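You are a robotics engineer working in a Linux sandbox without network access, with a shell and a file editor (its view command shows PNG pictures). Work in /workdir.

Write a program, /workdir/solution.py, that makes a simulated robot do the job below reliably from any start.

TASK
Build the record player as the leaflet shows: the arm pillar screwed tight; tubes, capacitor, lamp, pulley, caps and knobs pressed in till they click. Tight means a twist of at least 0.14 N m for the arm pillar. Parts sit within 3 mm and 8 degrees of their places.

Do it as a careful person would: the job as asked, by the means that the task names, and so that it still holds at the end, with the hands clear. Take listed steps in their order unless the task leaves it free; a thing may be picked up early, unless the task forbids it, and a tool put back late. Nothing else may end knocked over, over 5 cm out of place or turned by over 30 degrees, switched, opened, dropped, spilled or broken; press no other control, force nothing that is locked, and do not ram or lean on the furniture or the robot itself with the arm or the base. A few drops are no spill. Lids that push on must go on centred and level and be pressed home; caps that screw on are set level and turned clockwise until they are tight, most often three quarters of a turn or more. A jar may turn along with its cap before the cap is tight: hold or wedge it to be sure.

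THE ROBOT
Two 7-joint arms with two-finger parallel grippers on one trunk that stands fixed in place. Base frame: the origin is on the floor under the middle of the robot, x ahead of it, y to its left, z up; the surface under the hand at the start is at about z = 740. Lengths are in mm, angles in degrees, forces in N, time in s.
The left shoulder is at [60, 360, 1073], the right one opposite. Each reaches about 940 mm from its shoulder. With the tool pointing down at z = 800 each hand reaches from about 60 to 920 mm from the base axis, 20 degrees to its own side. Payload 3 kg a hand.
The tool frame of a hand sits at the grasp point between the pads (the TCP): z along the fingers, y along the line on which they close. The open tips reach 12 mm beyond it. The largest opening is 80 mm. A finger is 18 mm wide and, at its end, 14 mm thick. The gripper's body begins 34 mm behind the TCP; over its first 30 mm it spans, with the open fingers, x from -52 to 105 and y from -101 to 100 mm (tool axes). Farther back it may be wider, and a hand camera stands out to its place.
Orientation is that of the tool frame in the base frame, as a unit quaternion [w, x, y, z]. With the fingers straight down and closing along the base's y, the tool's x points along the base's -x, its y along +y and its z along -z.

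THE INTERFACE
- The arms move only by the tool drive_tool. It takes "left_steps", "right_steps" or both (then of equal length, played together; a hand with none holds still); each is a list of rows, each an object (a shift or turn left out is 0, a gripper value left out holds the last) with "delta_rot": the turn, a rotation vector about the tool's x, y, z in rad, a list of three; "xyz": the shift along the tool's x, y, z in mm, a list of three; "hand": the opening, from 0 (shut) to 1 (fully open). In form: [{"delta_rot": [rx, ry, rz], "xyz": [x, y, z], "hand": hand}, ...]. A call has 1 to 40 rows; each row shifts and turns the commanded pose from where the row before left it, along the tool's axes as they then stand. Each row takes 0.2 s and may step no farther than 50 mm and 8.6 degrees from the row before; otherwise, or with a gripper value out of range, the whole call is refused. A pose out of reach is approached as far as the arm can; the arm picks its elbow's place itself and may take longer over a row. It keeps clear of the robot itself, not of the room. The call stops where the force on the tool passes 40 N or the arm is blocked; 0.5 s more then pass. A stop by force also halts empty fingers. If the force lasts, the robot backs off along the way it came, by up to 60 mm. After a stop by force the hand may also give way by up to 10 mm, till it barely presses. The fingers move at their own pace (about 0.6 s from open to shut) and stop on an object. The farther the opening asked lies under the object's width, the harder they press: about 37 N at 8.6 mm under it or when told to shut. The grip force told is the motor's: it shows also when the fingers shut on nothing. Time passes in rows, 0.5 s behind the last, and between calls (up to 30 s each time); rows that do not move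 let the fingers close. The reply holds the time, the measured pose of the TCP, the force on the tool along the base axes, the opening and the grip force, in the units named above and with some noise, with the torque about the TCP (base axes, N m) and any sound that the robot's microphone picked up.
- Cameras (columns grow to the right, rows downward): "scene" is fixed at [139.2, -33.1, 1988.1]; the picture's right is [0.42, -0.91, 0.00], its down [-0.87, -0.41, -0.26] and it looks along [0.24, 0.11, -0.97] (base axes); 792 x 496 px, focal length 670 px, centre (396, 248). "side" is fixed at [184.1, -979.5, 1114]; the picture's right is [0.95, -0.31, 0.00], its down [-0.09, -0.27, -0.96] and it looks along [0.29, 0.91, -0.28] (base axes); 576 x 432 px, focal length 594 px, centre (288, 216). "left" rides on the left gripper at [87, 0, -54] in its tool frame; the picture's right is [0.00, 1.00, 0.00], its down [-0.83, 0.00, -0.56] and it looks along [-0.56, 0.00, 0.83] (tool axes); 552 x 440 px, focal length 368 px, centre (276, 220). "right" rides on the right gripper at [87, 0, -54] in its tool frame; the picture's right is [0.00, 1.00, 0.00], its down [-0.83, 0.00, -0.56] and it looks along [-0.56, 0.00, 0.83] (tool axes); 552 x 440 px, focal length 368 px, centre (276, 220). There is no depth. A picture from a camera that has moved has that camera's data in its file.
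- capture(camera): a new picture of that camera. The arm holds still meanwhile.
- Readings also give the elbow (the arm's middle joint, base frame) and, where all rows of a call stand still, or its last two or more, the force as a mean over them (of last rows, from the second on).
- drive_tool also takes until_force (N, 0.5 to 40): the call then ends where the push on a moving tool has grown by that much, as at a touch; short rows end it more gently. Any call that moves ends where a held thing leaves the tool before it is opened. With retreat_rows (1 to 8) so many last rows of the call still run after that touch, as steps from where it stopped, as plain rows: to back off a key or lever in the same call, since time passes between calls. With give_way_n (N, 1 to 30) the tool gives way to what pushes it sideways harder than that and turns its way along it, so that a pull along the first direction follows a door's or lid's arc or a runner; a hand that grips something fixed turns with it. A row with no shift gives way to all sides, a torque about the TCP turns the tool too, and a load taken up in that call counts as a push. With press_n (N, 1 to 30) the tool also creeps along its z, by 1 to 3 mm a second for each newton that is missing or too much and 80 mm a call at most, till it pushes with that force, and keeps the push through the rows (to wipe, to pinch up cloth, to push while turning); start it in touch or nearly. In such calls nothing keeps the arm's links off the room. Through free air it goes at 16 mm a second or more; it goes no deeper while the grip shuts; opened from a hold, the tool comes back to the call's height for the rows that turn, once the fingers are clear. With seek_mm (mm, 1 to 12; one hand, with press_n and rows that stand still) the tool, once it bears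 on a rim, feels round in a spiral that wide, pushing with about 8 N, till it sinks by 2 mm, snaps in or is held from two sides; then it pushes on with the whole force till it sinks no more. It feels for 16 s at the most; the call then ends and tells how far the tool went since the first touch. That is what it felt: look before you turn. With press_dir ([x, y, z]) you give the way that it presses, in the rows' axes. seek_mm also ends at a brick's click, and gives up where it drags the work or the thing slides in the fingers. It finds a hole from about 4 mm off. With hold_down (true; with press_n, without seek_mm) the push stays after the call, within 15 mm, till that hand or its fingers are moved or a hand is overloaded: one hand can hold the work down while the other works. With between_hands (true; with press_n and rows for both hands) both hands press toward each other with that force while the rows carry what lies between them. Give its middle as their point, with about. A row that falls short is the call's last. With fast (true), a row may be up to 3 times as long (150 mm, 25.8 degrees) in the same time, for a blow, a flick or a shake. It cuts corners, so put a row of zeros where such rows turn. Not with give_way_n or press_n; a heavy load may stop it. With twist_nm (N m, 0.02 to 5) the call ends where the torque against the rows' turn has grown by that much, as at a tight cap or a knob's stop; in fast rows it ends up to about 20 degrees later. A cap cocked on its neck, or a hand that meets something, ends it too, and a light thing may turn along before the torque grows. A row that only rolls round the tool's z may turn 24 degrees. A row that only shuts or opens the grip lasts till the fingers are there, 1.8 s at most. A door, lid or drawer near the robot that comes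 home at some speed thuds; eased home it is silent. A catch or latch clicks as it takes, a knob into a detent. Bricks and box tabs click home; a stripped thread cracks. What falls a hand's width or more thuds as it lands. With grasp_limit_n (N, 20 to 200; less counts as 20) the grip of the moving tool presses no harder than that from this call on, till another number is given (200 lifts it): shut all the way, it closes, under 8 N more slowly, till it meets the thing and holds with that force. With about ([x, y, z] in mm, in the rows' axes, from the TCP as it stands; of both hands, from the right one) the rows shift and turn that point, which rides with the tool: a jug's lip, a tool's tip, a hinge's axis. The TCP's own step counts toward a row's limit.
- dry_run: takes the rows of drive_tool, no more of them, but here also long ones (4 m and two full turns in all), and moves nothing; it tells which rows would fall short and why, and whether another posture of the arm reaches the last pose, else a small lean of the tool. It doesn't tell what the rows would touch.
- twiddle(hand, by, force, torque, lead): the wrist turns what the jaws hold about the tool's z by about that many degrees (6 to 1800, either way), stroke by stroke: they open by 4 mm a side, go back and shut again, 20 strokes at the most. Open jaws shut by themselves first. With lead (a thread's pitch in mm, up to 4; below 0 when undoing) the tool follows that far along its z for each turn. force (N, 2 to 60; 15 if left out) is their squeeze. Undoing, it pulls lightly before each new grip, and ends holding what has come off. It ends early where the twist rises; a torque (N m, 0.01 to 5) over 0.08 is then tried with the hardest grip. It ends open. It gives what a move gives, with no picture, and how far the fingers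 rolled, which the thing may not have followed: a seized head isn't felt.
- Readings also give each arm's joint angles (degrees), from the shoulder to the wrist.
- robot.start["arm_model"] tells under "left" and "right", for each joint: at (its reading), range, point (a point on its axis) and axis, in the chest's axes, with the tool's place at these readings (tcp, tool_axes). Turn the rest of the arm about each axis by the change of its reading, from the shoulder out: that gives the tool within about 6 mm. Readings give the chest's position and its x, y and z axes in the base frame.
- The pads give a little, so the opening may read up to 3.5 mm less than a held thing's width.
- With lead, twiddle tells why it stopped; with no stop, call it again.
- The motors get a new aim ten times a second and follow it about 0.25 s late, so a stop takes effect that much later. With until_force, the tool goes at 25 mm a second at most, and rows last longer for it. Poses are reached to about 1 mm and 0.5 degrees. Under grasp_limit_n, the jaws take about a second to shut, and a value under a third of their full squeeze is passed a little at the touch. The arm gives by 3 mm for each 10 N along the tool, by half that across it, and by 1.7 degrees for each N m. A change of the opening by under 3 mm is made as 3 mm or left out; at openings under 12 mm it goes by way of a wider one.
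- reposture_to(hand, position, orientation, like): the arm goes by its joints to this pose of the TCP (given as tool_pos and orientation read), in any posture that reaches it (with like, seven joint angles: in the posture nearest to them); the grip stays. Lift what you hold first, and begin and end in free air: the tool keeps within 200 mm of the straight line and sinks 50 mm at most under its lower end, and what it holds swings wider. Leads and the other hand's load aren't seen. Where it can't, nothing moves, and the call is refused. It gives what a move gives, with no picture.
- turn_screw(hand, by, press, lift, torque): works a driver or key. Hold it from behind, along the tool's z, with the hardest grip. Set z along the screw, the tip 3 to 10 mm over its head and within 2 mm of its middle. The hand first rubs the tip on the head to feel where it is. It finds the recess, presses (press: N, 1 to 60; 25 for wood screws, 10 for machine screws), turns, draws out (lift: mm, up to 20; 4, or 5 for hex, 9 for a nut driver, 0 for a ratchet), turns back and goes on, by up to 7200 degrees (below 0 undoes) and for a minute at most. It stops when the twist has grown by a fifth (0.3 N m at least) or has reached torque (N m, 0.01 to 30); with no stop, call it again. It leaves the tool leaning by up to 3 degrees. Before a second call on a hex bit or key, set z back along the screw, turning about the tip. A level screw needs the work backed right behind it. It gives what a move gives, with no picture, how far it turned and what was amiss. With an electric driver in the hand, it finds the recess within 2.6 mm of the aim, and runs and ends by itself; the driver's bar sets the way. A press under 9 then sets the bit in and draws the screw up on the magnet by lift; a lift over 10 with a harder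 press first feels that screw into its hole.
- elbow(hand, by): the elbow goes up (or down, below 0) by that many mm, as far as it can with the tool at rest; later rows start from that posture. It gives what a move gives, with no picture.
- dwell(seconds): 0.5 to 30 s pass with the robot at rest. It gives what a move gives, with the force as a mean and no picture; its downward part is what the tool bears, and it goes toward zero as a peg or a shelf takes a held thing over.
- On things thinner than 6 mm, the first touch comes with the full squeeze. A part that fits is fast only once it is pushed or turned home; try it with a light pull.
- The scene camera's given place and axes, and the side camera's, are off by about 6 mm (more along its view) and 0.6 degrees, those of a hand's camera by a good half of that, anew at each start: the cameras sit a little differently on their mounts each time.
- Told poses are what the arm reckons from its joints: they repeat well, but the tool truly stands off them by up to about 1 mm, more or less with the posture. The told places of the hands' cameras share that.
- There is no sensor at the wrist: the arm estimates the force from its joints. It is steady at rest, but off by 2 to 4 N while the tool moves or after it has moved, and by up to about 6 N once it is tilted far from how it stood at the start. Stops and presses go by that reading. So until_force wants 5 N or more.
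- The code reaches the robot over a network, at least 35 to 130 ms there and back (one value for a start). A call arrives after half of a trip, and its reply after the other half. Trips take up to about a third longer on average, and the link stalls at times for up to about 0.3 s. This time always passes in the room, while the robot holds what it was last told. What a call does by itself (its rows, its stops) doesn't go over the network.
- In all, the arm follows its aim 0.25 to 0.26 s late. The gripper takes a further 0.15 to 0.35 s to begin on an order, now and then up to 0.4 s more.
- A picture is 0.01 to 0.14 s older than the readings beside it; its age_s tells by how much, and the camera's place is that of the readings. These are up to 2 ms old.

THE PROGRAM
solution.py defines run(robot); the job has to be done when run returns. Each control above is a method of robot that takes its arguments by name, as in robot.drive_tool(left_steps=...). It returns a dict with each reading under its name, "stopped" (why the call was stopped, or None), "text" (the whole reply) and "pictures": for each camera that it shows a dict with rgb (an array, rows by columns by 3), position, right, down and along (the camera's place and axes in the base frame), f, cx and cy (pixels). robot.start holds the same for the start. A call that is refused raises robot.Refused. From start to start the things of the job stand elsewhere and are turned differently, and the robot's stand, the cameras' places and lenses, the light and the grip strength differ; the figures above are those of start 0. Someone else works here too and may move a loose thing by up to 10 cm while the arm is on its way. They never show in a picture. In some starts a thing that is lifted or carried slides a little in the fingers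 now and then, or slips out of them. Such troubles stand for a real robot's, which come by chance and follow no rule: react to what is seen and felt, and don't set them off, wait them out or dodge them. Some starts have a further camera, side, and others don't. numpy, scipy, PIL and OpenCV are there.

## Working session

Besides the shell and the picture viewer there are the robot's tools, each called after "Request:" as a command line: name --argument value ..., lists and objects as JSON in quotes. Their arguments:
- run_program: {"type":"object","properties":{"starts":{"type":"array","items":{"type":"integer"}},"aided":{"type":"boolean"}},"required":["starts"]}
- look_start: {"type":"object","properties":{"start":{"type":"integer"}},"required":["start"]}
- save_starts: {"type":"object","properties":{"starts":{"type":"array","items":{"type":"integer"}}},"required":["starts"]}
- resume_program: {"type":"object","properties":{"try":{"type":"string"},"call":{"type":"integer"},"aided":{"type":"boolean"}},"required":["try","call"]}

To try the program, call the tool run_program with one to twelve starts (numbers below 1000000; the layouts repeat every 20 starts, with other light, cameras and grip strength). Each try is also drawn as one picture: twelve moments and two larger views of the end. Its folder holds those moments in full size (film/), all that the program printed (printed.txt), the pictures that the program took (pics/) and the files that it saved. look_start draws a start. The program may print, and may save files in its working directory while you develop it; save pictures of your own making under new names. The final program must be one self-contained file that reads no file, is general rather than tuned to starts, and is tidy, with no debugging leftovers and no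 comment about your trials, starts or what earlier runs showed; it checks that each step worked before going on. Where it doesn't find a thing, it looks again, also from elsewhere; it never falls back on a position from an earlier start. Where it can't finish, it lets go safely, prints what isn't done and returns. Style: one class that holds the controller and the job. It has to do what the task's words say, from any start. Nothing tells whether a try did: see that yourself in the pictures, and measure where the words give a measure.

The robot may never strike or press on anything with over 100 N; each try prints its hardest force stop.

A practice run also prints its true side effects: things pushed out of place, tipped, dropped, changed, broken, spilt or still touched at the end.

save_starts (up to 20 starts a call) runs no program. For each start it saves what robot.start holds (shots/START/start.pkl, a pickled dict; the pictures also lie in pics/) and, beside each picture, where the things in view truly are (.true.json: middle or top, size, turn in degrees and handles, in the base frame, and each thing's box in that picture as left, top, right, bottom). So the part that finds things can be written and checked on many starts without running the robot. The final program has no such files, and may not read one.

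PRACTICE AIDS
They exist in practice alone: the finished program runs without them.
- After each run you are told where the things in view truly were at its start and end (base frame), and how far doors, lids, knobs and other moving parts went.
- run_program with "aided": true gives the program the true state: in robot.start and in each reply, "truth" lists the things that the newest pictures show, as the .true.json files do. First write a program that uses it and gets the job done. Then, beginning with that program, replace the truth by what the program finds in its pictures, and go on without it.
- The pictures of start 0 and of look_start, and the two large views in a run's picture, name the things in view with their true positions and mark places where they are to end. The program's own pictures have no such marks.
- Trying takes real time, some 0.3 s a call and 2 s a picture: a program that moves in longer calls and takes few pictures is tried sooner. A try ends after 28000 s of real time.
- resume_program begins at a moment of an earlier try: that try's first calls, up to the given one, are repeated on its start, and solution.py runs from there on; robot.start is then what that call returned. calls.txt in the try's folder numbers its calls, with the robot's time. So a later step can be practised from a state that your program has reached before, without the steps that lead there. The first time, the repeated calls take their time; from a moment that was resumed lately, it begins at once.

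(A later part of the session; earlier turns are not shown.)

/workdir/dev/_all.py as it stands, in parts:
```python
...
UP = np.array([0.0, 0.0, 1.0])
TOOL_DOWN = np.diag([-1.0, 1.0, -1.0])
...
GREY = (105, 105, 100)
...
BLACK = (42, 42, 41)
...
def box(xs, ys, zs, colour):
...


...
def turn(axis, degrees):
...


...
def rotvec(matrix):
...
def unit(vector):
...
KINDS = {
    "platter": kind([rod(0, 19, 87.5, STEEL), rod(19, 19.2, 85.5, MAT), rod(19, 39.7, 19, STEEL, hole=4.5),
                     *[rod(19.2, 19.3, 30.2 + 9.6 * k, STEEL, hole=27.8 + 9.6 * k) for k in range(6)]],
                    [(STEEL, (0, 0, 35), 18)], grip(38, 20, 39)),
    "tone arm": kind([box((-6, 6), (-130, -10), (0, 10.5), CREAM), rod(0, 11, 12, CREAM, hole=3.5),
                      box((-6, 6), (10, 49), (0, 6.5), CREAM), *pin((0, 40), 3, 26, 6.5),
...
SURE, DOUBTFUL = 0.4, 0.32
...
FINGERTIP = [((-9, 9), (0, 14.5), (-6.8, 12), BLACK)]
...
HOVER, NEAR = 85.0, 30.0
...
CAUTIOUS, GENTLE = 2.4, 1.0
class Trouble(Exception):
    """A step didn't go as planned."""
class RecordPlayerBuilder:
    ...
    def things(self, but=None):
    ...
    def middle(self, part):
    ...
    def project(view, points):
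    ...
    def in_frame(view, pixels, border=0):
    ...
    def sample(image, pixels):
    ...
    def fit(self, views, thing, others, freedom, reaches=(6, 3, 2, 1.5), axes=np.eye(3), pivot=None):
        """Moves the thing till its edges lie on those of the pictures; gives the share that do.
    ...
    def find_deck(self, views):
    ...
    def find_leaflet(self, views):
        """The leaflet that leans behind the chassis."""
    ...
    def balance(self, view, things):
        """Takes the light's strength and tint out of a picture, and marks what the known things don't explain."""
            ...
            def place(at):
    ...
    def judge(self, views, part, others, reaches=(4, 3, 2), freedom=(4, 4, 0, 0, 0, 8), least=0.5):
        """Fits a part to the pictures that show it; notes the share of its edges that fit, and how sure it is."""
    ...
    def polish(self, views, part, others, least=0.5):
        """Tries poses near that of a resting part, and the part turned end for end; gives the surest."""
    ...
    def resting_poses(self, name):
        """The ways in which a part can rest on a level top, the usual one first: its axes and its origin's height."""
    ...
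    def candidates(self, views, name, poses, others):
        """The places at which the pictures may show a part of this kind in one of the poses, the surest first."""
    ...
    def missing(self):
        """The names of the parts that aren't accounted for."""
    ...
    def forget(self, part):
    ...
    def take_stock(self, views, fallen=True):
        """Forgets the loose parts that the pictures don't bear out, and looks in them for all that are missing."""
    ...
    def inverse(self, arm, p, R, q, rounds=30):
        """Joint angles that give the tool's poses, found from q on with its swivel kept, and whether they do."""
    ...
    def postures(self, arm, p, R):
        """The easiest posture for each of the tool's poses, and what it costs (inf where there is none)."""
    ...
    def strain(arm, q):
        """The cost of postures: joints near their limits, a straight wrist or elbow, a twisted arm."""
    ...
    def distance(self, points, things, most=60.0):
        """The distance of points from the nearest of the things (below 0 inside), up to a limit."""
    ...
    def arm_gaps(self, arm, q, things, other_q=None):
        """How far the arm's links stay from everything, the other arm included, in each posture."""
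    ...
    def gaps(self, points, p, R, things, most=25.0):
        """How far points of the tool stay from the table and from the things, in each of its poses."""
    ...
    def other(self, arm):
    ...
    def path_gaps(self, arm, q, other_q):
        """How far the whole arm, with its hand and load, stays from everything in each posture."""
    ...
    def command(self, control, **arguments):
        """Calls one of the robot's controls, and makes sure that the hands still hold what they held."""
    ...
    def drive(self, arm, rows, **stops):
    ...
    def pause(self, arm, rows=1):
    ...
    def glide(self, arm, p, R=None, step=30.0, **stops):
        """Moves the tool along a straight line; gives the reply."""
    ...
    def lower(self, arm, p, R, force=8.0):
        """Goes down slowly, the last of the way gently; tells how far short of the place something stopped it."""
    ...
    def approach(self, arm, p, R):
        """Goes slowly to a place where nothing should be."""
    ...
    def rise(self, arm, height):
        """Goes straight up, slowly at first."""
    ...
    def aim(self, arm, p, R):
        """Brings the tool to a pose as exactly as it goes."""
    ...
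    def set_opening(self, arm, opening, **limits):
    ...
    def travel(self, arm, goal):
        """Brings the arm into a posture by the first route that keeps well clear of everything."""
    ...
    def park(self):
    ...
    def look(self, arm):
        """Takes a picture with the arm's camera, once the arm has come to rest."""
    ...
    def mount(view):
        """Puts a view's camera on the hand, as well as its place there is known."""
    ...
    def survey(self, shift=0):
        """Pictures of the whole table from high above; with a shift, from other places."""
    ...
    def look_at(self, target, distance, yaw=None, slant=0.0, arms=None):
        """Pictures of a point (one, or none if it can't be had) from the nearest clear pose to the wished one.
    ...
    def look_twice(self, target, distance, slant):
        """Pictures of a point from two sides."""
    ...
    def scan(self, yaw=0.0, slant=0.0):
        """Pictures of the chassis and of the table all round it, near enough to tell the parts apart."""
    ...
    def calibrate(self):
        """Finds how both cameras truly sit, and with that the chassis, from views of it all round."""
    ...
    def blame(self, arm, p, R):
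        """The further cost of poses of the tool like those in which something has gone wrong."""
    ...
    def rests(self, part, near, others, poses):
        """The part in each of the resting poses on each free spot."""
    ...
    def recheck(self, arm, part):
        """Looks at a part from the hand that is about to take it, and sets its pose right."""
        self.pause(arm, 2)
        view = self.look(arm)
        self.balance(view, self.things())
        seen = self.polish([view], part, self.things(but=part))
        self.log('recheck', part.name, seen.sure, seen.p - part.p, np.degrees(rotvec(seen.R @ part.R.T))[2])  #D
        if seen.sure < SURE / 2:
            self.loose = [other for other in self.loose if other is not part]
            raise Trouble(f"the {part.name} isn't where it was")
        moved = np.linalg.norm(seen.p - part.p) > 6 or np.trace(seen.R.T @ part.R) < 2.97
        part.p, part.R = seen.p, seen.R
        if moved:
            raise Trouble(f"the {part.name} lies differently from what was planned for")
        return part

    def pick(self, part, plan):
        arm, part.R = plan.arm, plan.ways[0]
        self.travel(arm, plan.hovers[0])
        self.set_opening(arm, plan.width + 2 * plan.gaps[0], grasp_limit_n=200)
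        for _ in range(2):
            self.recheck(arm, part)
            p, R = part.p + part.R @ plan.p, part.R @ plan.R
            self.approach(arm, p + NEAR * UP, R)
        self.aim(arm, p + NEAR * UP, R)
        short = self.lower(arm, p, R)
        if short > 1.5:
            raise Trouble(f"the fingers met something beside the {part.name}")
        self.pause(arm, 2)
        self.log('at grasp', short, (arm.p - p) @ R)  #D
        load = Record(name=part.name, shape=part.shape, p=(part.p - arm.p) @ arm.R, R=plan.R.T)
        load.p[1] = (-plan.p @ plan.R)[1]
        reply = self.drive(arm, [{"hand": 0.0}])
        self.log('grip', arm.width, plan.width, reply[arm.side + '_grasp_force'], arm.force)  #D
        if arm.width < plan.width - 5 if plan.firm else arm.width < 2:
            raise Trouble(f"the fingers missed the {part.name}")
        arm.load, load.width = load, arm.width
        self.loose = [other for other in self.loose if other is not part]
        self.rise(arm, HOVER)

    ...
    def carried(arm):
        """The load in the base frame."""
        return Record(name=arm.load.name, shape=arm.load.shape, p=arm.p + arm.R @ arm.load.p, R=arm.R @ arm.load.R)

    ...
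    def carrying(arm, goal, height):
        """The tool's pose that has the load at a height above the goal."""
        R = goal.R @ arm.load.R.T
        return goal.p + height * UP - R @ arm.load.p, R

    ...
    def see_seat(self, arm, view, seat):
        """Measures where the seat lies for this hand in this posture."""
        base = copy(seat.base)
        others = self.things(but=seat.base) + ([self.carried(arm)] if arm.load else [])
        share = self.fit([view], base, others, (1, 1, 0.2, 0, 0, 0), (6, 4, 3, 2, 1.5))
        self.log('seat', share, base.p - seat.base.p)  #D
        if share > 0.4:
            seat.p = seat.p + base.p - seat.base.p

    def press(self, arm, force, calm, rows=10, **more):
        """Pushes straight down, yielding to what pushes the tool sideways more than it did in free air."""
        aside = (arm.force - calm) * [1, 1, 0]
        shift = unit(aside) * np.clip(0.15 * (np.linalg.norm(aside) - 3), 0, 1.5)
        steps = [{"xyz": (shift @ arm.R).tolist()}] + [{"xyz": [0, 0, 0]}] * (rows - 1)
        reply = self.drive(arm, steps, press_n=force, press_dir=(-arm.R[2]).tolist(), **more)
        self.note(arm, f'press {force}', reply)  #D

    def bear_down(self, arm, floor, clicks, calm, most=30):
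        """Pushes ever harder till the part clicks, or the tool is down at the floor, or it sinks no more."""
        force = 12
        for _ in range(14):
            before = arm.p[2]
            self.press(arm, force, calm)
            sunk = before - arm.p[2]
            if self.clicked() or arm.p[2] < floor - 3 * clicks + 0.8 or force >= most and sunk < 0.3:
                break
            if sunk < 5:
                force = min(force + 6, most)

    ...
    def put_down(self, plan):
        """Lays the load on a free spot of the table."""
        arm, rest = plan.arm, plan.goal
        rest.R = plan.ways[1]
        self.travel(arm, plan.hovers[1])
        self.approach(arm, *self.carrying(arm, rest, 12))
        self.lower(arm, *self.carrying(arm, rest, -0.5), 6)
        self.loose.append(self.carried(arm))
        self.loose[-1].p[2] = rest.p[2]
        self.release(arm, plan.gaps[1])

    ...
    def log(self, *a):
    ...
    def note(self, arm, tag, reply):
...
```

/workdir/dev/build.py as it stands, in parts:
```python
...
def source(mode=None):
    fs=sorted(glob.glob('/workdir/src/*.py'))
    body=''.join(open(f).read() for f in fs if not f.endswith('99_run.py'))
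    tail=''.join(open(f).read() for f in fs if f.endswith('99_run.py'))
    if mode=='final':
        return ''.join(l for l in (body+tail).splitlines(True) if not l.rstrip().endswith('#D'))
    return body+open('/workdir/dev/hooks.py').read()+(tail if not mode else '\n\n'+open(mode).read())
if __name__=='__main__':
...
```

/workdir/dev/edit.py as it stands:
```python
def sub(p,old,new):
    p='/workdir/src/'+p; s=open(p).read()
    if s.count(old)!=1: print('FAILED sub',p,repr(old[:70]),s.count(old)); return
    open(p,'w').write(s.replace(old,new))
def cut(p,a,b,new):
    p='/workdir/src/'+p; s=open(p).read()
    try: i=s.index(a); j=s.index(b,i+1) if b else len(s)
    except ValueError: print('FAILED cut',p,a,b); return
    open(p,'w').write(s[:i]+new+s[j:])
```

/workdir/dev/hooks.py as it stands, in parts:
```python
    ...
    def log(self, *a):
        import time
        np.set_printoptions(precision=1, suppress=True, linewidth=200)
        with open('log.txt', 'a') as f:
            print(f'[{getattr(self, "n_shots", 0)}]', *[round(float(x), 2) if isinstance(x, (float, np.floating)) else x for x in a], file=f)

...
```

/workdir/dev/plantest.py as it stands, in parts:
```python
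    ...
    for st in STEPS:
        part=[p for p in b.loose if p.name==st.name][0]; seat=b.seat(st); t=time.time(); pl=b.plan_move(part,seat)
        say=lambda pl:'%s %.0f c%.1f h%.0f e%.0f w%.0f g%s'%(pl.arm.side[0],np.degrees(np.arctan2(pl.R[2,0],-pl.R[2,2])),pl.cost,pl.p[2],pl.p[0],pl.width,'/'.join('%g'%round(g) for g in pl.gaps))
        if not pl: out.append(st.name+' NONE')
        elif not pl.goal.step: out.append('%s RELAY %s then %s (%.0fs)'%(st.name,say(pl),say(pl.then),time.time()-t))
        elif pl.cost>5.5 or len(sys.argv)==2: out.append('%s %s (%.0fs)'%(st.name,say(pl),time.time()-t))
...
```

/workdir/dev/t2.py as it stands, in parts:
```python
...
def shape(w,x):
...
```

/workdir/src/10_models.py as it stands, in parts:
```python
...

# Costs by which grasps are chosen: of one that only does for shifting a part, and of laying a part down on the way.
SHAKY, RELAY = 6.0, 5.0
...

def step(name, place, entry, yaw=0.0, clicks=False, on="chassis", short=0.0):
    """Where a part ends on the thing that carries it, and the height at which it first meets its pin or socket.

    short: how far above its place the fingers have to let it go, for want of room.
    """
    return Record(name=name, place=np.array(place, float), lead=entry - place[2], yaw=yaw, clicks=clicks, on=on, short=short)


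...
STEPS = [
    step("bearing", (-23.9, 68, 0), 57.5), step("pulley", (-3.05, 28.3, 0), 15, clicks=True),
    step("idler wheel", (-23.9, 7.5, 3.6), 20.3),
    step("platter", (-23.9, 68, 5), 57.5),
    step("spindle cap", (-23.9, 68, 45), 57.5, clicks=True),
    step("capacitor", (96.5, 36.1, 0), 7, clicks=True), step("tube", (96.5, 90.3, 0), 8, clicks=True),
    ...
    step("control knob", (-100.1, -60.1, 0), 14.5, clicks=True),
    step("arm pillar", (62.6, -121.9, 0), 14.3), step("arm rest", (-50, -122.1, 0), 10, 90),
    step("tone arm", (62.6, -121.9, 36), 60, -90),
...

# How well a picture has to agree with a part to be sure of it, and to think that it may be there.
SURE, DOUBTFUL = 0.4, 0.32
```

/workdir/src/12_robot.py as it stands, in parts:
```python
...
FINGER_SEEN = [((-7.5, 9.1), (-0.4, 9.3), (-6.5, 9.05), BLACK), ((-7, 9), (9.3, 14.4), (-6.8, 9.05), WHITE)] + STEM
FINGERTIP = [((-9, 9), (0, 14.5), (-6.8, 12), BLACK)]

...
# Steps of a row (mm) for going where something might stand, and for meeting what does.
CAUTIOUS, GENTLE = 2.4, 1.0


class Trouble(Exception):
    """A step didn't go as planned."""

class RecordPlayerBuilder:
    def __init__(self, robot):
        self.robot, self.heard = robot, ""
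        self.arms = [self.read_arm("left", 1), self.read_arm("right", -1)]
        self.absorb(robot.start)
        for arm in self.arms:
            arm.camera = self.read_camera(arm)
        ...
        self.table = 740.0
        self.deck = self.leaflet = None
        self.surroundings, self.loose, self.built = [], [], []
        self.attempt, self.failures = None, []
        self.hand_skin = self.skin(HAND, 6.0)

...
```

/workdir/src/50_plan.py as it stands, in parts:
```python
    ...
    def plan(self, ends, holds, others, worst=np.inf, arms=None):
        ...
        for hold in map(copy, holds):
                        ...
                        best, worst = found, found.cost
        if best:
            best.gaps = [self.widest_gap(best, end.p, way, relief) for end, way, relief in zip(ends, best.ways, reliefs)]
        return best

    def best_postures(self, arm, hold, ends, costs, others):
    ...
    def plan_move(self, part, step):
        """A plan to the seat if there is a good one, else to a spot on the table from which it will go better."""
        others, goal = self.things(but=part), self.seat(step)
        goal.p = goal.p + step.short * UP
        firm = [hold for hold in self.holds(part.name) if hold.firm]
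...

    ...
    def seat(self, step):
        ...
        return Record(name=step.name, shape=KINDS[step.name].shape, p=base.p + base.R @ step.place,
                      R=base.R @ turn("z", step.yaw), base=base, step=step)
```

View /workdir/view/a.png

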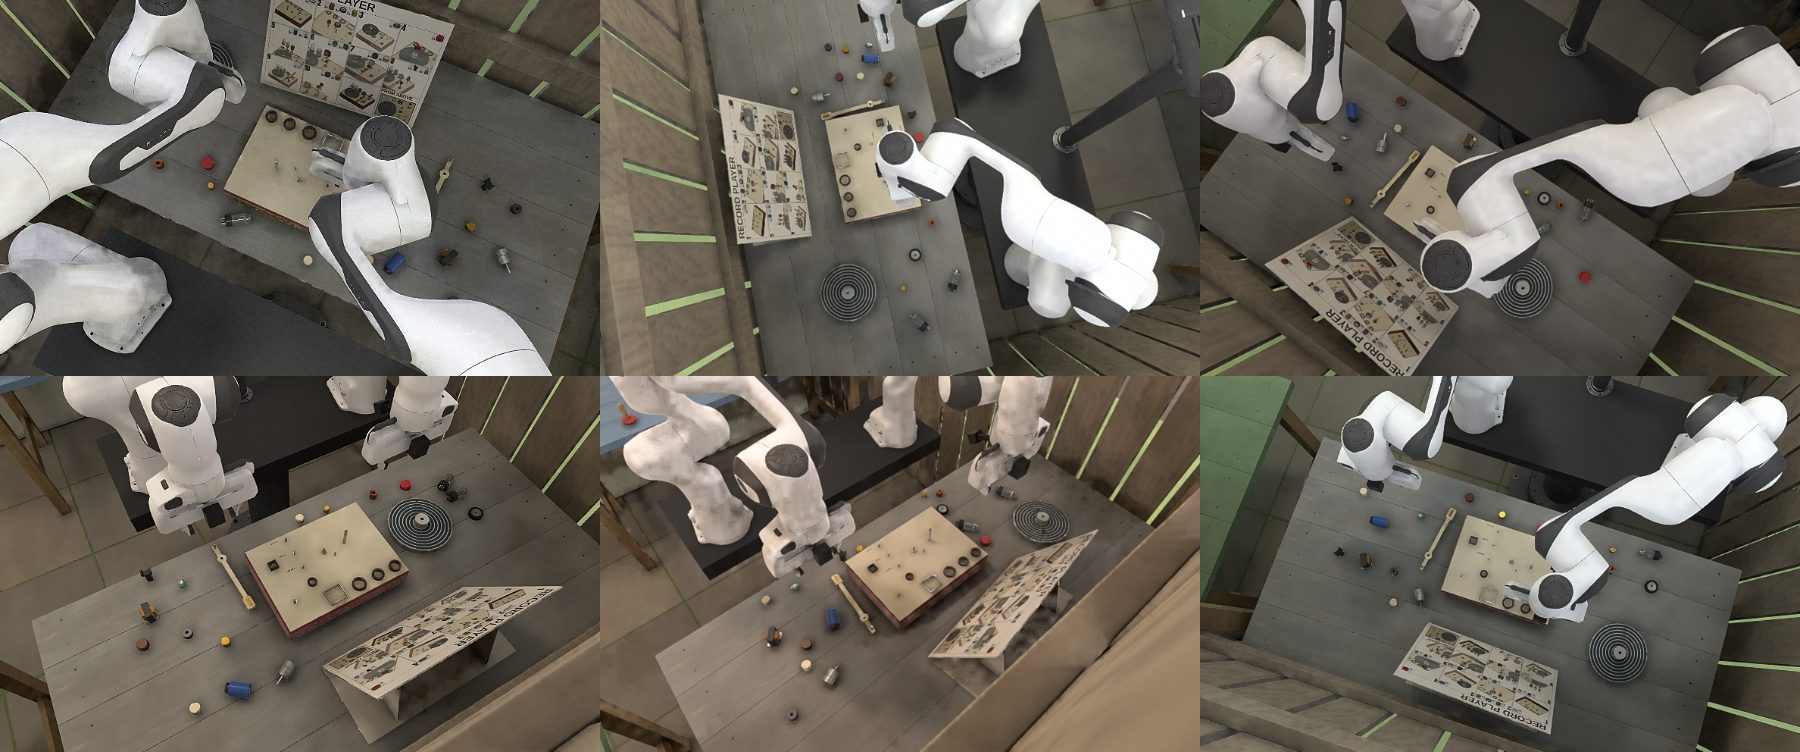

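```bash
cd /workdir; cat > src/60_handle.py <<'E'

    # ------------------------------------------------------------------ taking and laying down

    def recheck(self, arm, part):
        """Looks at a part from the hand that is about to take it; tells whether it lies as was planned for."""
        view, others = self.look(arm), self.things(but=part)
        self.balance(view, others)
        found = [self.polish([view], part, others, 0.15)]
        if found[0].sure < 0.55:
            pose = max(self.resting_poses(part.name), key=lambda pose: pose[0][2] @ part.R[2])
            found += self.candidates([view], part.name, [pose], others)
        seen = max(found, key=lambda new: new.sure - np.linalg.norm(new.p - part.p) / 1000)
        self.log('recheck', part.name, seen.sure, seen.share, seen.p - part.p, np.degrees(rotvec(seen.R @ part.R.T))[2], len(found))  #D
        if seen.sure < DOUBTFUL and seen.share < 0.75:
            self.forget(part)
            raise Trouble(f"the {part.name} isn't where it was")
        ways = self.ways(seen)
        seen.R = ways[(ways * part.R).sum((1, 2)).argmax()]
        shift, angle = self.middle(seen) - self.middle(part), rotvec(seen.R @ part.R.T)
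        part.p, part.R = seen.p, seen.R
        return np.linalg.norm(shift) < 3.5 and np.degrees(np.linalg.norm(angle)) < 4

    def pick(self, part, plan):
        """Takes a part up; tells whether it did, or found that the part's pose calls for a new plan."""
        arm, part.R = plan.arm, plan.ways[0]
        self.attempt = Record(arm=arm, p=part.p + part.R @ plan.p, R=part.R @ plan.R)
        self.travel(arm, plan.hovers[0])
        self.set_opening(arm, plan.width + 2 * plan.gaps[0], grasp_limit_n=200)
        for _ in range(2):
            if not self.recheck(arm, part):
                self.withdraw(arm, self.attempt.p[2])
                return False
            p, R = part.p + part.R @ plan.p, part.R @ plan.R
            self.approach(arm, p + NEAR * UP, R)
        self.aim(arm, p + NEAR * UP, R)
        if self.lower(arm, p, R) > 1.5:
            raise Trouble(f"the fingers met something beside the {part.name}")
        self.pause(arm, 2)
        load = Record(name=part.name, shape=part.shape, p=(part.p - arm.p) @ arm.R, R=plan.R.T)
        load.p[1] = (-plan.p @ plan.R)[1]
        self.log('at grasp', (arm.p - p) @ R, np.degrees(rotvec(R.T @ arm.R)))  #D
        self.set_opening(arm, 0)
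        self.log('grip', arm.width, plan.width, arm.force)  #D
        if not (-3.5 < arm.width - plan.width < 2.5 if plan.firm else arm.width > 0.6 * plan.width):
            self.set_opening(arm, plan.width + 2 * plan.gaps[0])
            self.forget(part)
            raise Trouble(f"the fingers didn't close on the {part.name}")
        arm.load, load.width, load.gap = load, arm.width, plan.gaps[-1]
        self.forget(part)
        self.rise(arm, HOVER)
        return True

    def withdraw(self, arm, level):
        """Brings the hand back to its waiting height above a level."""
        if arm.p[2] < level + HOVER - 5:
            self.rise(arm, level + HOVER - arm.p[2])

    @staticmethod
    def carried(arm):
        """The load in the base frame."""
        return Record(name=arm.load.name, shape=arm.load.shape, p=arm.p + arm.R @ arm.load.p, R=arm.R @ arm.load.R)

    @staticmethod
    def carrying(arm, goal, height):
        """The tool's pose that has the load at a height above the goal."""
        R = goal.R @ arm.load.R.T
        return goal.p + height * UP - R @ arm.load.p, R

    def edge_scores(self, view, part, shift, axes, reach, grain):
        """How well a part's edges lie on those of a picture, for a grid of shifts round a given one."""
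        moved = copy(part)
        moved.p = part.p + shift
        edges = self.edges(view, moved, self.things() + [view.fingers], 5)
        grid = np.stack(np.meshgrid(np.arange(-reach, reach + 0.01, grain), np.arange(-reach, reach + 0.01, 0.3 * grain)), -1) @ axes
        if len(edges.points) < 5:
            return np.zeros(grid.shape[:2]), grid + shift
        pixels = self.project(view, edges.points[:, None] + grid.reshape(-1, 3))
        (dx, dy), (nx, ny) = [self.sample(slope, pixels) for slope in view.slopes], edges.normals.T[:, :, None, None]
        sharp = np.linalg.norm(dx * nx + dy * ny, axis=-1) - np.linalg.norm(dy * nx - dx * ny, axis=-1)
        scores = (np.clip(sharp / 0.3, 0, 1) ** 0.7 * self.in_frame(view, pixels)).sum(0) / (len(pixels) + 5)
        return scores.reshape(grid.shape[:2]), grid + shift

    def see_slide(self, arm, view):
        """Finds how far the load has slid between the pads, if a picture plainly shows that it has."""
        part = self.carried(arm)
        away = unit(arm.R @ ((self.middle(part) - view.p) @ arm.R * [1, 0, 1]))
        axes = np.array([away, np.cross(away, arm.R[:, 1])])
        scores, shifts = self.edge_scores(view, part, np.zeros(3), axes, 13, 1.0)
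        peaks = np.argwhere(scores == ndimage.maximum_filter(scores, (9, 5)))
        found = []
        for start in [np.zeros(3)] + [shifts[cell] for cell in sorted(map(tuple, peaks), key=lambda cell: -scores[cell])[:5]]:
            fine, near = self.edge_scores(view, part, start, axes, 1.2, 0.4)
            found.append((fine.max(), near.reshape(-1, 3)[fine.argmax()]))
        score, slide = max(found, key=lambda item: item[0])
        self.log('slide', part.name, score, score - found[0][0], slide, arm.width)  #D
        if score < found[0][0] + 0.1 or np.linalg.norm(slide) < 2.5:
            return np.zeros(3)
        arm.load.p = arm.load.p + slide @ arm.R
        return slide

    def release(self, arm):
        """Lets go of the load and takes the hand up."""
        load, arm.load = arm.load, None
        self.set_opening(arm, load.width + 2 * load.gap + 1)
        self.rise(arm, HOVER)

    def put_down(self, plan):
        """Lays the load on a free spot of the table."""
        arm, rest = plan.arm, copy(plan.ends[-1])
        rest.R, arm.load.gap = plan.ways[-1], plan.gaps[-1]
        self.attempt = Record(arm=arm, p=rest.p + rest.R @ plan.p, R=rest.R @ plan.R)
        self.travel(arm, plan.hovers[-1])
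        if plan.firm:
            self.see_slide(arm, self.look(arm))
        self.approach(arm, *self.carrying(arm, rest, 25))
        short = self.lower(arm, *self.carrying(arm, rest, -1.5), 6)
        self.log('put down', rest.p, short)  #D
        if short > 16:
            raise Trouble(f"something is in the way of laying down the {rest.name}")
        self.loose.append(self.carried(arm))
        self.loose[-1].p[2], self.loose[-1].R = rest.p[2], rest.R
        self.release(arm)

    def set_aside(self, arm):
        """Lays down a load that can't go on to its seat, as it is held."""
        load, others = arm.load, self.things()
        hold = Record(R=load.R.T, p=-load.p[None] @ load.R, cost=np.zeros(1), width=load.width, firm=True)
        poses = sorted(self.resting_poses(load.name), key=lambda pose: -pose[0][2, 2])
        for rest in self.rests(load, arm.p, others, poses):
            plan = self.plan([rest], [hold], others, arms=[arm])
            if plan and not self.blame(arm, (rest.p + plan.ways[0] @ plan.p)[None], (plan.ways[0] @ plan.R)[None]):
                return self.put_down(plan)
        raise Trouble(f"there is nowhere to lay down the {load.name}")

    # ------------------------------------------------------------------ seating

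    def see_seat(self, arm, view, seat):
        """Measures where the seat lies for this hand in this posture."""
        base = copy(seat.base)
        others = self.things(but=seat.base) + ([self.carried(arm)] if arm.load else [])
        share = self.fit([view], base, others, (1, 1, 0.2, 0, 0, 0 if seat.base is self.deck else 1), (6, 4, 3, 2, 1.5))
        self.log('seat', share, base.p + base.R @ seat.step.place - seat.p)  #D
        if share > 0.4:
            seat.p = base.p + base.R @ seat.step.place

    def press(self, arm, force, calm, rows=10, **more):
        """Pushes straight down, yielding to what pushes the tool sideways more than it did in free air."""
        aside = (arm.force - calm) * [1, 1, 0]
        shift = unit(aside) * np.clip(0.15 * (np.linalg.norm(aside) - 3), 0, 1.5)
        steps = [{"xyz": (shift @ arm.R).tolist()}] + [{"xyz": [0, 0, 0]}] * (rows - 1)
        reply = self.drive(arm, steps, press_n=force, press_dir=(-arm.R[2]).tolist(), **more)
        self.note(arm, f'press {force}', reply)  #D

    def bear_down(self, arm, floor, step, calm):
        """Pushes ever harder till the part clicks, or the tool is down at the floor, or it sinks no more."""
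        force, most = 12, 12 if step.screws else 30
        for _ in range(16):
            if self.clicked():
                break
            before = arm.p[2]
            self.press(arm, force, calm)
            sunk = before - arm.p[2]
            if arm.p[2] < floor + (-4 if step.clicks else 0.5) and sunk < 2 or force >= most and sunk < 0.3:
                break
            if sunk < 5:
                force = min(force + 6, most)
        reply = self.pause(arm, 3)
        self.note(arm, 'after', reply)  #D

    def clicked(self):
        return "snap" in self.heard

    def insert(self, plan):
        """Brings the load onto its pin or into its socket, presses it down and lets it go."""
        arm, step = plan.arm, plan.ends[-1].step
        seat = self.seat(step)
        seat.R = plan.ways[-1]
        self.attempt = Record(arm=arm, p=seat.p + seat.R @ plan.p, R=seat.R @ plan.R)
        self.travel(arm, plan.hovers[-1])
        for height in (step.lead + 14, None):
            view = self.look(arm)
            slide = self.see_slide(arm, view)
            if np.hypot(*slide[:2]) > 2.5:
                raise Trouble(f"the {step.name} has slid in the fingers")
            if height:
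                self.approach(arm, *self.carrying(arm, seat, height))
        self.see_seat(arm, view, seat)
        self.aim(arm, *self.carrying(arm, seat, step.lead + 4))
        calm, floor, self.heard = arm.force, self.carrying(arm, seat, 0)[0][2], ""
        self.focus = seat  #D
        self.built.append(self.seat(step))
        for height, stride in ((step.lead - 6, GENTLE), (5, CAUTIOUS), (-3, GENTLE)):
            height = max(height, step.short or -3)
            if arm.p[2] > floor + height + 0.5:
                reply = self.glide(arm, *self.carrying(arm, seat, height), stride, until_force=8)
                self.note(arm, f'down {height:.1f} {bool(reply["stopped"])}', reply)  #D
                if reply["stopped"]:
                    break
        if arm.p[2] > floor + max(0.6 * step.lead, step.lead - 5, step.short + 1.5):
            self.press(arm, 12, arm.force, 1, seek_mm=3)
            if arm.p[2] > floor + step.lead - 1.5 and not self.clicked():
                self.built.pop()
                raise Trouble(f"the {step.name} stands on the rim of its seat")
        if not step.short:
            self.bear_down(arm, floor, step, calm)
        self.look(arm)  #D
        self.release(arm)

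    def inspect(self, seat):
        """The part that should be on a seat, as it is seen from two sides."""
        views, others = self.look_twice(self.middle(seat), 190, 40), self.things(but=seat)
        for view in views:
            deck = copy(self.deck)
            if self.fit([view], deck, self.things(but=self.deck), (1, 1, 1, 0, 0, 0), (4, 3, 2)) > 0.4:
                view.p = view.p + self.deck.p - deck.p
            self.balance(view, others)
        found = []
        for height in np.arange(0, seat.step.lead + 2, 3):
            part = copy(seat)
            part.p = seat.p + height * UP
            found.append(self.judge(views, part, others, (4, 3, 2, 2), (1.5, 1.5, 2, 2, 2, 2), 0.15))
        seen = max(found, key=lambda part: part.sure + part.share / 2)
        around = rotvec(seen.R @ seat.R.T) * [1, 1, bool(KINDS[seat.name].symmetry)]
        seen.height, seen.aside = (self.middle(seen) - self.middle(seat))[2], np.hypot(*(self.middle(seen) - self.middle(seat))[:2])
        seen.askew = np.degrees(np.linalg.norm(around))
        self.log('inspect', seat.name, seen.sure, seen.share, 'h', seen.height, 'aside', seen.aside, 'askew', seen.askew, np.array([f.sure for f in found]) * 100)  #D
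        return seen

    def come_down_on(self, seat, height, opening):
        """Brings an upright hand to just above a height over a seat; gives the arm and the tool's pose at that height."""
        p, others = seat.p + height * UP, self.things(but=seat)
        relief, R = self.relief(p, others), turn("z", np.arange(0, 360, 10.0)[:, None]) @ TOOL_DOWN
        crowding, places = np.concatenate([self.crowding(relief, p[None], way, opening) for way in R]), np.tile(p, (len(R), 1))
        found = []
        for arm in self.arms:
            q, cost = self.postures(arm, places, R)
            above, reached = self.inverse(arm, places + HOVER * UP, R, q, 10)
            cost += crowding + self.strain(arm, above) + self.blame(arm, places, R)
            cost[~reached | (self.arm_gaps(arm, q, others) < 8)] = np.inf
            found.append((cost.min(), arm, above[cost.argmin()], R[cost.argmin()]))
        cost, arm, q, R = min(found, key=lambda item: item[0])
        if not np.isfinite(cost):
            raise Trouble(f"the hand can't come down on the {seat.name}")
        self.attempt = Record(arm=arm, p=p, R=R)
        self.travel(arm, q)
        self.set_opening(arm, opening)
        self.approach(arm, p + 45 * UP, R)
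        here = copy(seat)
        self.see_seat(arm, self.look(arm), here)
        return arm, here.p + height * UP, R

    def push_home(self, seat, height):
        """Presses with the fingertips on the top of a part that stands this high above its place."""
        step = seat.step
        top = max(solid.high[2] for solid in seat.shape if self.distance(np.array([[0, 5, solid.high[2] - 0.05]]), [Record(shape=[solid], p=np.zeros(3), R=np.eye(3))])[0] < 2)
        arm, p, R = self.come_down_on(seat, top + FINGERTIP[0].high[2] + height if False else top + 12 + height, 0.0 if step.clicks or not step.pinned else 12.5)
        self.approach(arm, p + 8 * UP, R)
        self.aim(arm, p + 6 * UP, R)
        calm = arm.force
        self.focus = Record(p=p - height * UP)  #D
        short = self.lower(arm, p - 2 * UP, R)
        self.log('top', short, arm.p - p)  #D
        self.bear_down(arm, p[2] - height, step, calm)
        self.rise(arm, HOVER + height)
E
grep -n "twiddle" -r runs/018_start16/printed.txt runs/01[2-7]*/log.txt | cut -c1-250 | head; grep -n "twiddle" runs/018_start16/log.txt; tail -30 runs/018_start16/log.txt | cut -c1-200
```

```text
172:[75]     twiddle [-0.3  0.2 -2.8] F [-3.1  0.5  0.3] w 40.5 fingers rolled: 900.0 strokes: 6
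173:[75]     twiddle [-0.3  0.3 -3. ] F [-0.5 -2.5 -0.7] w 41.0 fingers rolled: 135.0 strokes: 3 stopped: the twist at the wrist rose to the torque asked for
[85]     down 5.0 False [-0.2  0.1  4.6] F [-1.3  0.2  0.1] w 11.2 right joints allow a turn about the tool's z of: [320.0, -80.0]
[85]     down -3.0 True [0.1 0.4 0.9] F [-2.2 -1.2  2.4] w 11.2 right joints allow a turn about the tool's z of: [320.0, -80.0]
[85]     press 12 [0.2 0.3 0.5] F [-6.2 -2.2 11.9] w 11.2 right joints allow a turn about the tool's z of: [320.0, -80.0]
[87] cpu 4.58
[87] PLAN counterweight left 2.39 pitch 20.0 [ 0.  0. 16.] 23.6 [8.0, 8.0] seat
[88] recheck counterweight 0.76 [-0.5  0.4  0. ] -0.0
[89] recheck counterweight 0.57 [0.4 0.1 0. ] 0.0
[89] at grasp 0.0 [-0.6  0.2 -0.5]
[89] grip 23.0 23.6 32.4 [-0.2 -2.1 -0.6]
[90] load 0.85 [-1.1  0.1  0.6] [ 0. -2.  0.] 23.0
[91] load 0.79 [-0.3  0.   0.2] [ 0.  -0.2  0. ] 23.0
[91] seat 0.51 [-0.4 -0.7 -0. ]
[91]     down 13.5 False [-0.4 -0.1 13.7] F [ 0.5 -0.6 -1.3] w 23.0 left joints allow a turn about the tool's z of: [70.0, -290.0]
[91]     down 5.0 False [-0.4  0.3  5.2] F [-1.2 -2.4 -0.5] w 23.0 left joints allow a turn about the tool's z of: [70.0, -290.0]
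[91]     down -3.0 False [ 0.1 -0.3 -0.4] F [-0.8 -0.6  4.7] w 23.0 left joints allow a turn about the tool's z of: [70.0, -290.0]
[91]     press 12 [ 0.6 -0.6 -2.9] F [-3.4  0.5 11.2] w 23.0 left joints allow a turn about the tool's z of: [70.0, -290.0]
[93] cpu 5.08
[93] PLAN pivot cap right 1.66 pitch 5.0 [ 0.  0. 17.] 21.6 [8.0, 8.0] seat
[94] recheck pivot cap 0.67 [ 0.2 -0.2  0. ] -0.0
[95] recheck pivot cap 0.53 [-0.4  0.2  0. ] -0.0
[95] at grasp 0.0 [-0.1 -0.1 -0. ]
[95] grip 21.1 21.6 31.8 [-0.2  0.2  1.3]
[96] load 0.88 [-1.1 -0.1 -0. ] [ 0. -2.  0.] 21.1
[97] load 0.86 [-0.2 -0.   0.2] [0. 0. 0.] 21.1
[97] seat 0.89 [-0.3 -0.5  0.2]
[97]     down 7.0 False [0.1 0.1 7.1] F [-0.8  2.3  1.2] w 21.1 right joints allow a turn about the tool's z of: [180.0, -220.0]
[97]     down 5.0 False [0.4 0.3 5.5] F [-0.9  2.6  1.9] w 21.1 right joints allow a turn about the tool's z of: [180.0, -220.0]
[97]     down -3.0 True [0.4 0.2 2.1] F [-1.9  0.3  1.1] w 21.1 right joints allow a turn about the tool's z of: [180.0, -220.0]
[97]     press 12 [0.5 0.2 0.8] F [-2.7  0.2 11.7] w 21.1 right joints allow a turn about the tool's z of: [180.0, -220.0] heard: snap
[99] cpu 2.39grep: runs/01[2-7]*/log.txt: No such file or directory
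```

```bash
cd /workdir; cat > dev/t.py <<'E'
import sys; sys.path.insert(0,'/workdir/dev')
from edit import *
cut('60_handle.py','    def push_home(',None,'''    def push_home(self, seat, height):
        """Presses with the fingertips on the top of a part that stands this high above its place."""
        top = max(solid.high[2] for solid in seat.shape if (solid.low[:2] < 15).all() and (solid.high[:2] > -15).all())
        arm, p, R = self.come_down_on(seat, height + top + TIP, 12.5 if seat.step.lead > top else 0.0)
        self.approach(arm, p + 8 * UP, R)
        self.aim(arm, p + 6 * UP, R)
        calm = arm.force
        self.focus = Record(p=p - height * UP)  #D
        self.lower(arm, p - 2 * UP, R)
        self.log('top', arm.p - p)  #D
        self.bear_down(arm, p[2] - height, seat.step, calm)
        self.rise(arm, HOVER + height)

    def tighten(self, seat):
        """Turns the pillar down on its stud till the twist is reached; one that has seized early is undone first."""
        arm, p, R = self.come_down_on(seat, seat.shape[0].z1, 40.0)
        self.aim(arm, p + 40 * UP, R)
        if self.lower(arm, p, R) > 1.5:
            raise Trouble(f"the fingers met something beside the {seat.name}")
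        if seat.tight:
            self.command("twiddle", hand=arm.side, by=-720, force=30, lead=-THREAD)
        for _ in range(3):
            reply = self.command("twiddle", hand=arm.side, by=900, force=30, torque=TWIST, lead=THREAD)
            self.focus = Record(p=p); self.note(arm, 'twiddle', reply)  #D
            seat.tight = "rose to the torque" in reply["text"]
            if seat.tight:
                break
        self.rise(arm, HOVER)

    def make_fast(self, seat):
        """Sees to it that a part which was let go on its seat has clicked, is tight or is seen to be down."""
        step, before = seat.step, np.inf
        for _ in range(4):
            if step.clicks and self.clicked():
                return
            seen = self.inspect(seat)
            there = seen.sure > DOUBTFUL or seen.share > 0.6
            if not there or seen.aside > 2.7 or seen.askew > 6 or not step.screws and seen.height > max(before - 1, 1.5):
                self.built.pop()
                self.loose += [seen] * there
                raise Trouble(f"the {step.name} isn't on its seat")
            if seen.height < 1.5 and not step.clicks and seat.tight == step.screws:
                seat.R = turn("z", np.degrees(rotvec(seen.R @ seat.R.T)[2])) @ seat.R
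                return
            before = seen.height
            if step.screws:
                self.tighten(seat)
            else:
                self.push_home(seat, seen.height)
        if not (step.clicks and self.clicked()):
            self.doubts.append(f"the {step.name} is in its place, but hasn't been felt or heard to go fully home")
''')
sub('60_handle.py','''        for _ in range(16):
            if self.clicked():
                break
            before = arm.p[2]
            self.press(arm, force, calm)
            sunk = before - arm.p[2]
            if arm.p[2] < floor + (-4 if step.clicks else 0.5) and sunk < 2 or force >= most and sunk < 0.3:
                break
''','''        for _ in range(16):
            if self.clicked() or arm.p[2] < floor + (-4.0 if step.clicks else 0.7):
                break
            before = arm.p[2]
            self.press(arm, force, calm)
            sunk = before - arm.p[2]
            if force >= most and sunk < 0.3:
                break
''')
sub('60_handle.py','''(5, CAUTIOUS), (-3, GENTLE)):
            height = max(height, step.short or -3)''','''(5, CAUTIOUS), (-2, GENTLE)):
            height = max(height, step.short or -2)''')
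sub('10_models.py','''def step(name, place, entry, yaw=0.0, clicks=False, on="chassis", short=0.0):''','''def step(name, place, entry, yaw=0.0, clicks=False, screws=False, on="chassis", short=0.0):''')
sub('10_models.py','''lead=entry - place[2], yaw=yaw, clicks=clicks, on=on, short=short)''','''lead=entry - place[2], yaw=yaw,
                  clicks=clicks, screws=screws, on=on, short=short)''')
sub('10_models.py','''(62.6, -121.9, 0), 14.3), ''','''(62.6, -121.9, 0), 14.3, screws=True), ''')
sub('10_models.py','''# How well a picture''','''# The pitch of the pillar's thread, and the twist (N m) to which it is tightened: safely above the 0.14 asked for.
THREAD, TWIST = 1.25, 0.25

# How well a picture''')
sub('12_robot.py','''FINGERTIP = [((-9, 9), (0, 14.5), (-6.8, 12), BLACK)]''','''TIP = 12.0
FINGERTIP = [((-9, 9), (0, 14.5), (-6.8, TIP), BLACK)]''')
sub('12_robot.py','''        self.attempt, self.failures = None, []''','''        self.attempt, self.failures, self.doubts = None, [], []''')
sub('50_plan.py','''goal.p = goal.p + step.short * UP''','''goal.p = goal.p + (step.short or -1.5 * step.clicks) * UP''')
sub('50_plan.py','''base=base, step=step)''','''base=base, step=step, tight=False)''')
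sub('50_plan.py','''        if best:
            best.gaps =''','''        if best:
            best.gaps =''')
E
python dev/t.py
cat > src/70_job.py <<'E'

    # ------------------------------------------------------------------ the job

    def get_bearings(self):
        """Finds the chassis, the leaflet and all the parts, and sets the cameras right."""
        self.park()
        for shift in (0, 60, -60):
            views = self.survey(shift)
            self.deck = self.find_deck(views) or self.deck
            self.leaflet = self.deck and self.find_leaflet(views)
            if self.leaflet:
                break
        if not self.deck:
            raise Trouble("the chassis isn't to be seen")
        self.surroundings = [Record(shape=SURROUNDINGS, p=self.deck.p, R=self.deck.R)]
        self.calibrate()
        for view in views:
            self.mount(view)
        close = self.scan()
        self.leaflet = self.find_leaflet(views + close) or self.leaflet
        self.take_stock(close, fallen=False)
        self.search(self.missing())

    def search(self, names):
        """Looks over the whole table from one side after another, till none of these parts is missing."""
        for yaw, slant in ((70, 24), (-70, 24), (0, 0), (0, 34)):
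            if any(name in self.missing() for name in names):
                self.take_stock(self.scan(yaw, slant))

    def choose(self, step):
        """The plan that best brings a step on: its part to the seat, to a handier spot, or a neighbour out of its way."""
        if not any(part.name == step.name for part in self.loose):
            self.search([step.name])
        parts = [part for part in self.loose if part.name == step.name]
        if not parts:
            raise Trouble(f"the {step.name} isn't to be found")
        plans = list(filter(None, [self.plan_move(part, step) for part in parts]))
        plans = plans or list(filter(None, map(self.plan_clearing, parts)))
        if not plans:
            self.attempt = Record(arm=None, p=self.middle(parts[0]), R=np.eye(3))
            self.forget(parts[0])
            raise Trouble(f"there is no way to take the {step.name}")
        return min(plans, key=lambda plan: plan.cost)

    def clear_hands(self):
        """Takes the hands up from wherever they are, and lays down what they hold."""
        for arm in self.arms:
            if self.path_gaps(arm, arm.q[None], self.other(arm).q)[0] < 40 and arm.p[2] < self.table + 250:
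                self.rise(arm, HOVER)
            if arm.load:
                self.set_aside(arm)

    def install(self, step):
        """Does one of the leaflet's steps; after a mishap it sees how things lie, and tries another way."""
        self.failures, self.heard, mishap, reason = [], "", None, "it never got to its seat"
        for _ in range(TRIES):
            self.attempt = None
            try:
                if mishap:
                    self.clear_hands()
                    self.take_stock(self.look_twice(mishap.p, 280, 15))
                    mishap = None
                if not (self.built and self.built[-1].step is step):
                    plan = self.choose(step)
                    self.log('PLAN', plan.ends[0].name, plan.arm.side, plan.cost, 'pitch', np.degrees(np.arctan2(plan.R[2, 0], -plan.R[2, 2])), plan.p, plan.width, np.array(plan.gaps), 'seat' if plan.ends[-1].step else 'relay')  #D
                    if not self.pick(plan.ends[0], plan):
                        continue
                    if not plan.ends[-1].step:
                        self.put_down(plan)
                        continue
                    self.insert(plan)
                return self.make_fast(self.built[-1])
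            except Trouble as trouble:
                print(f"{step.name}: {trouble}")
                self.log('TROUBLE', step.name, trouble)  #D
                self.failures += [self.attempt] * bool(self.attempt)
                mishap, reason = mishap or self.attempt or self.seat(step), trouble
        raise Trouble(reason)

    def build(self):
        """Does the whole job, and tells how it ended."""
        done = 0
        try:
            self.get_bearings()
            for step in STEPS:
                self.install(step)
                done += 1
        except Trouble as trouble:
            self.doubts.append(f"{trouble}; not fitted: {', '.join(step.name for step in STEPS[done:])}")
        try:
            self.clear_hands()
            self.final_look()  #D
            self.park()
        except Trouble as trouble:
            self.doubts.append(f"the hands couldn't be taken away: {trouble}")
        for doubt in self.doubts:
            print("Not done:", doubt)
        if not self.doubts:
            print(f"All {done} parts are fitted; the arm pillar was tightened to {TWIST} N m.")
E
cat > src/99_run.py <<'E'


def run(robot):
    RecordPlayerBuilder(robot).build()
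E
cat >> dev/hooks.py <<'E'

    def watch(self, control, arguments, reply):
        self.n_calls = getattr(self, 'n_calls', 0) + 1
        self.clock = reply['time']
        heard = [l for l in reply['text'].splitlines() if l.startswith('heard')]
        if heard and 'snap' not in heard[0] or reply['stopped'] and 'until_force' not in arguments and control != 'twiddle':
            self.log('   !', control, reply['stopped'], *heard, [k for k in arguments if 'steps' not in k])

    def final_look(self):
        if self.deck:
            for yaw in (0, 90, -90):
                self.look_at(self.deck.p + [0, 0, 20], 300, yaw, 34)
E
python - <<'E'
import sys; sys.path.insert(0,'/workdir/dev')
from edit import *
sub('10_models.py','''# Costs by which grasps''','''# Beyond the table's ends and back, where nothing is looked at, the arms don't go.
SURROUNDINGS = [box((480, 1500), (-1500, 1500), (-800, 1200), GREY),
                *[box((-1000, 1500), sorted((740 * side, 1500 * side)), (-800, 1200), GREY) for side in (-1, 1)]]

# Costs by which grasps''')
sub('12_robot.py','''CAUTIOUS, GENTLE = 2.4, 1.0
''','''CAUTIOUS, GENTLE = 2.4, 1.0

# How many times a step is begun before it is given up.
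TRIES = 14
''')
s=open('/workdir/dev/hooks.py').read()
s=s.replace("""print(f'[{getattr(self, "n_shots", 0)}]', *""","""print(f'[{getattr(self, "n_shots", 0)} {getattr(self, "n_shots", 0) + getattr(self, "n_calls", 0)} {getattr(self, "clock", 0):.0f}s]', *""")
open('/workdir/dev/hooks.py','w').write(s)
s=open('/workdir/dev/plantest.py').read()
s=s.replace("    return b\n","    b.surroundings=[Record(shape=SURROUNDINGS,p=b.deck.p,R=b.deck.R)]; b.log=lambda *a:None\n    for a in b.arms: a.q=a.rest\n    return b\n")
s=s.replace("pl=b.plan_move(part,seat)","pl=b.plan_move(part,st)").replace("pl.goal.step","pl.ends[-1].step")
open('/workdir/dev/plantest.py','w').write(s)
E
python dev/build.py; (python dev/plantest.py 0 1 2 3 4 5 6 7 8 9 > /tmp/p0.txt 2>&1 &  python dev/plantest.py 10 11 12 13 14 15 16 17 18 19 > /tmp/p1.txt 2>&1; wait); cat /tmp/p0.txt /tmp/p1.txt
```

```text
1808 lines
Still running in the background as job /tmp/bash_jobs.1000/684667cd3271 (pid 5700).
```

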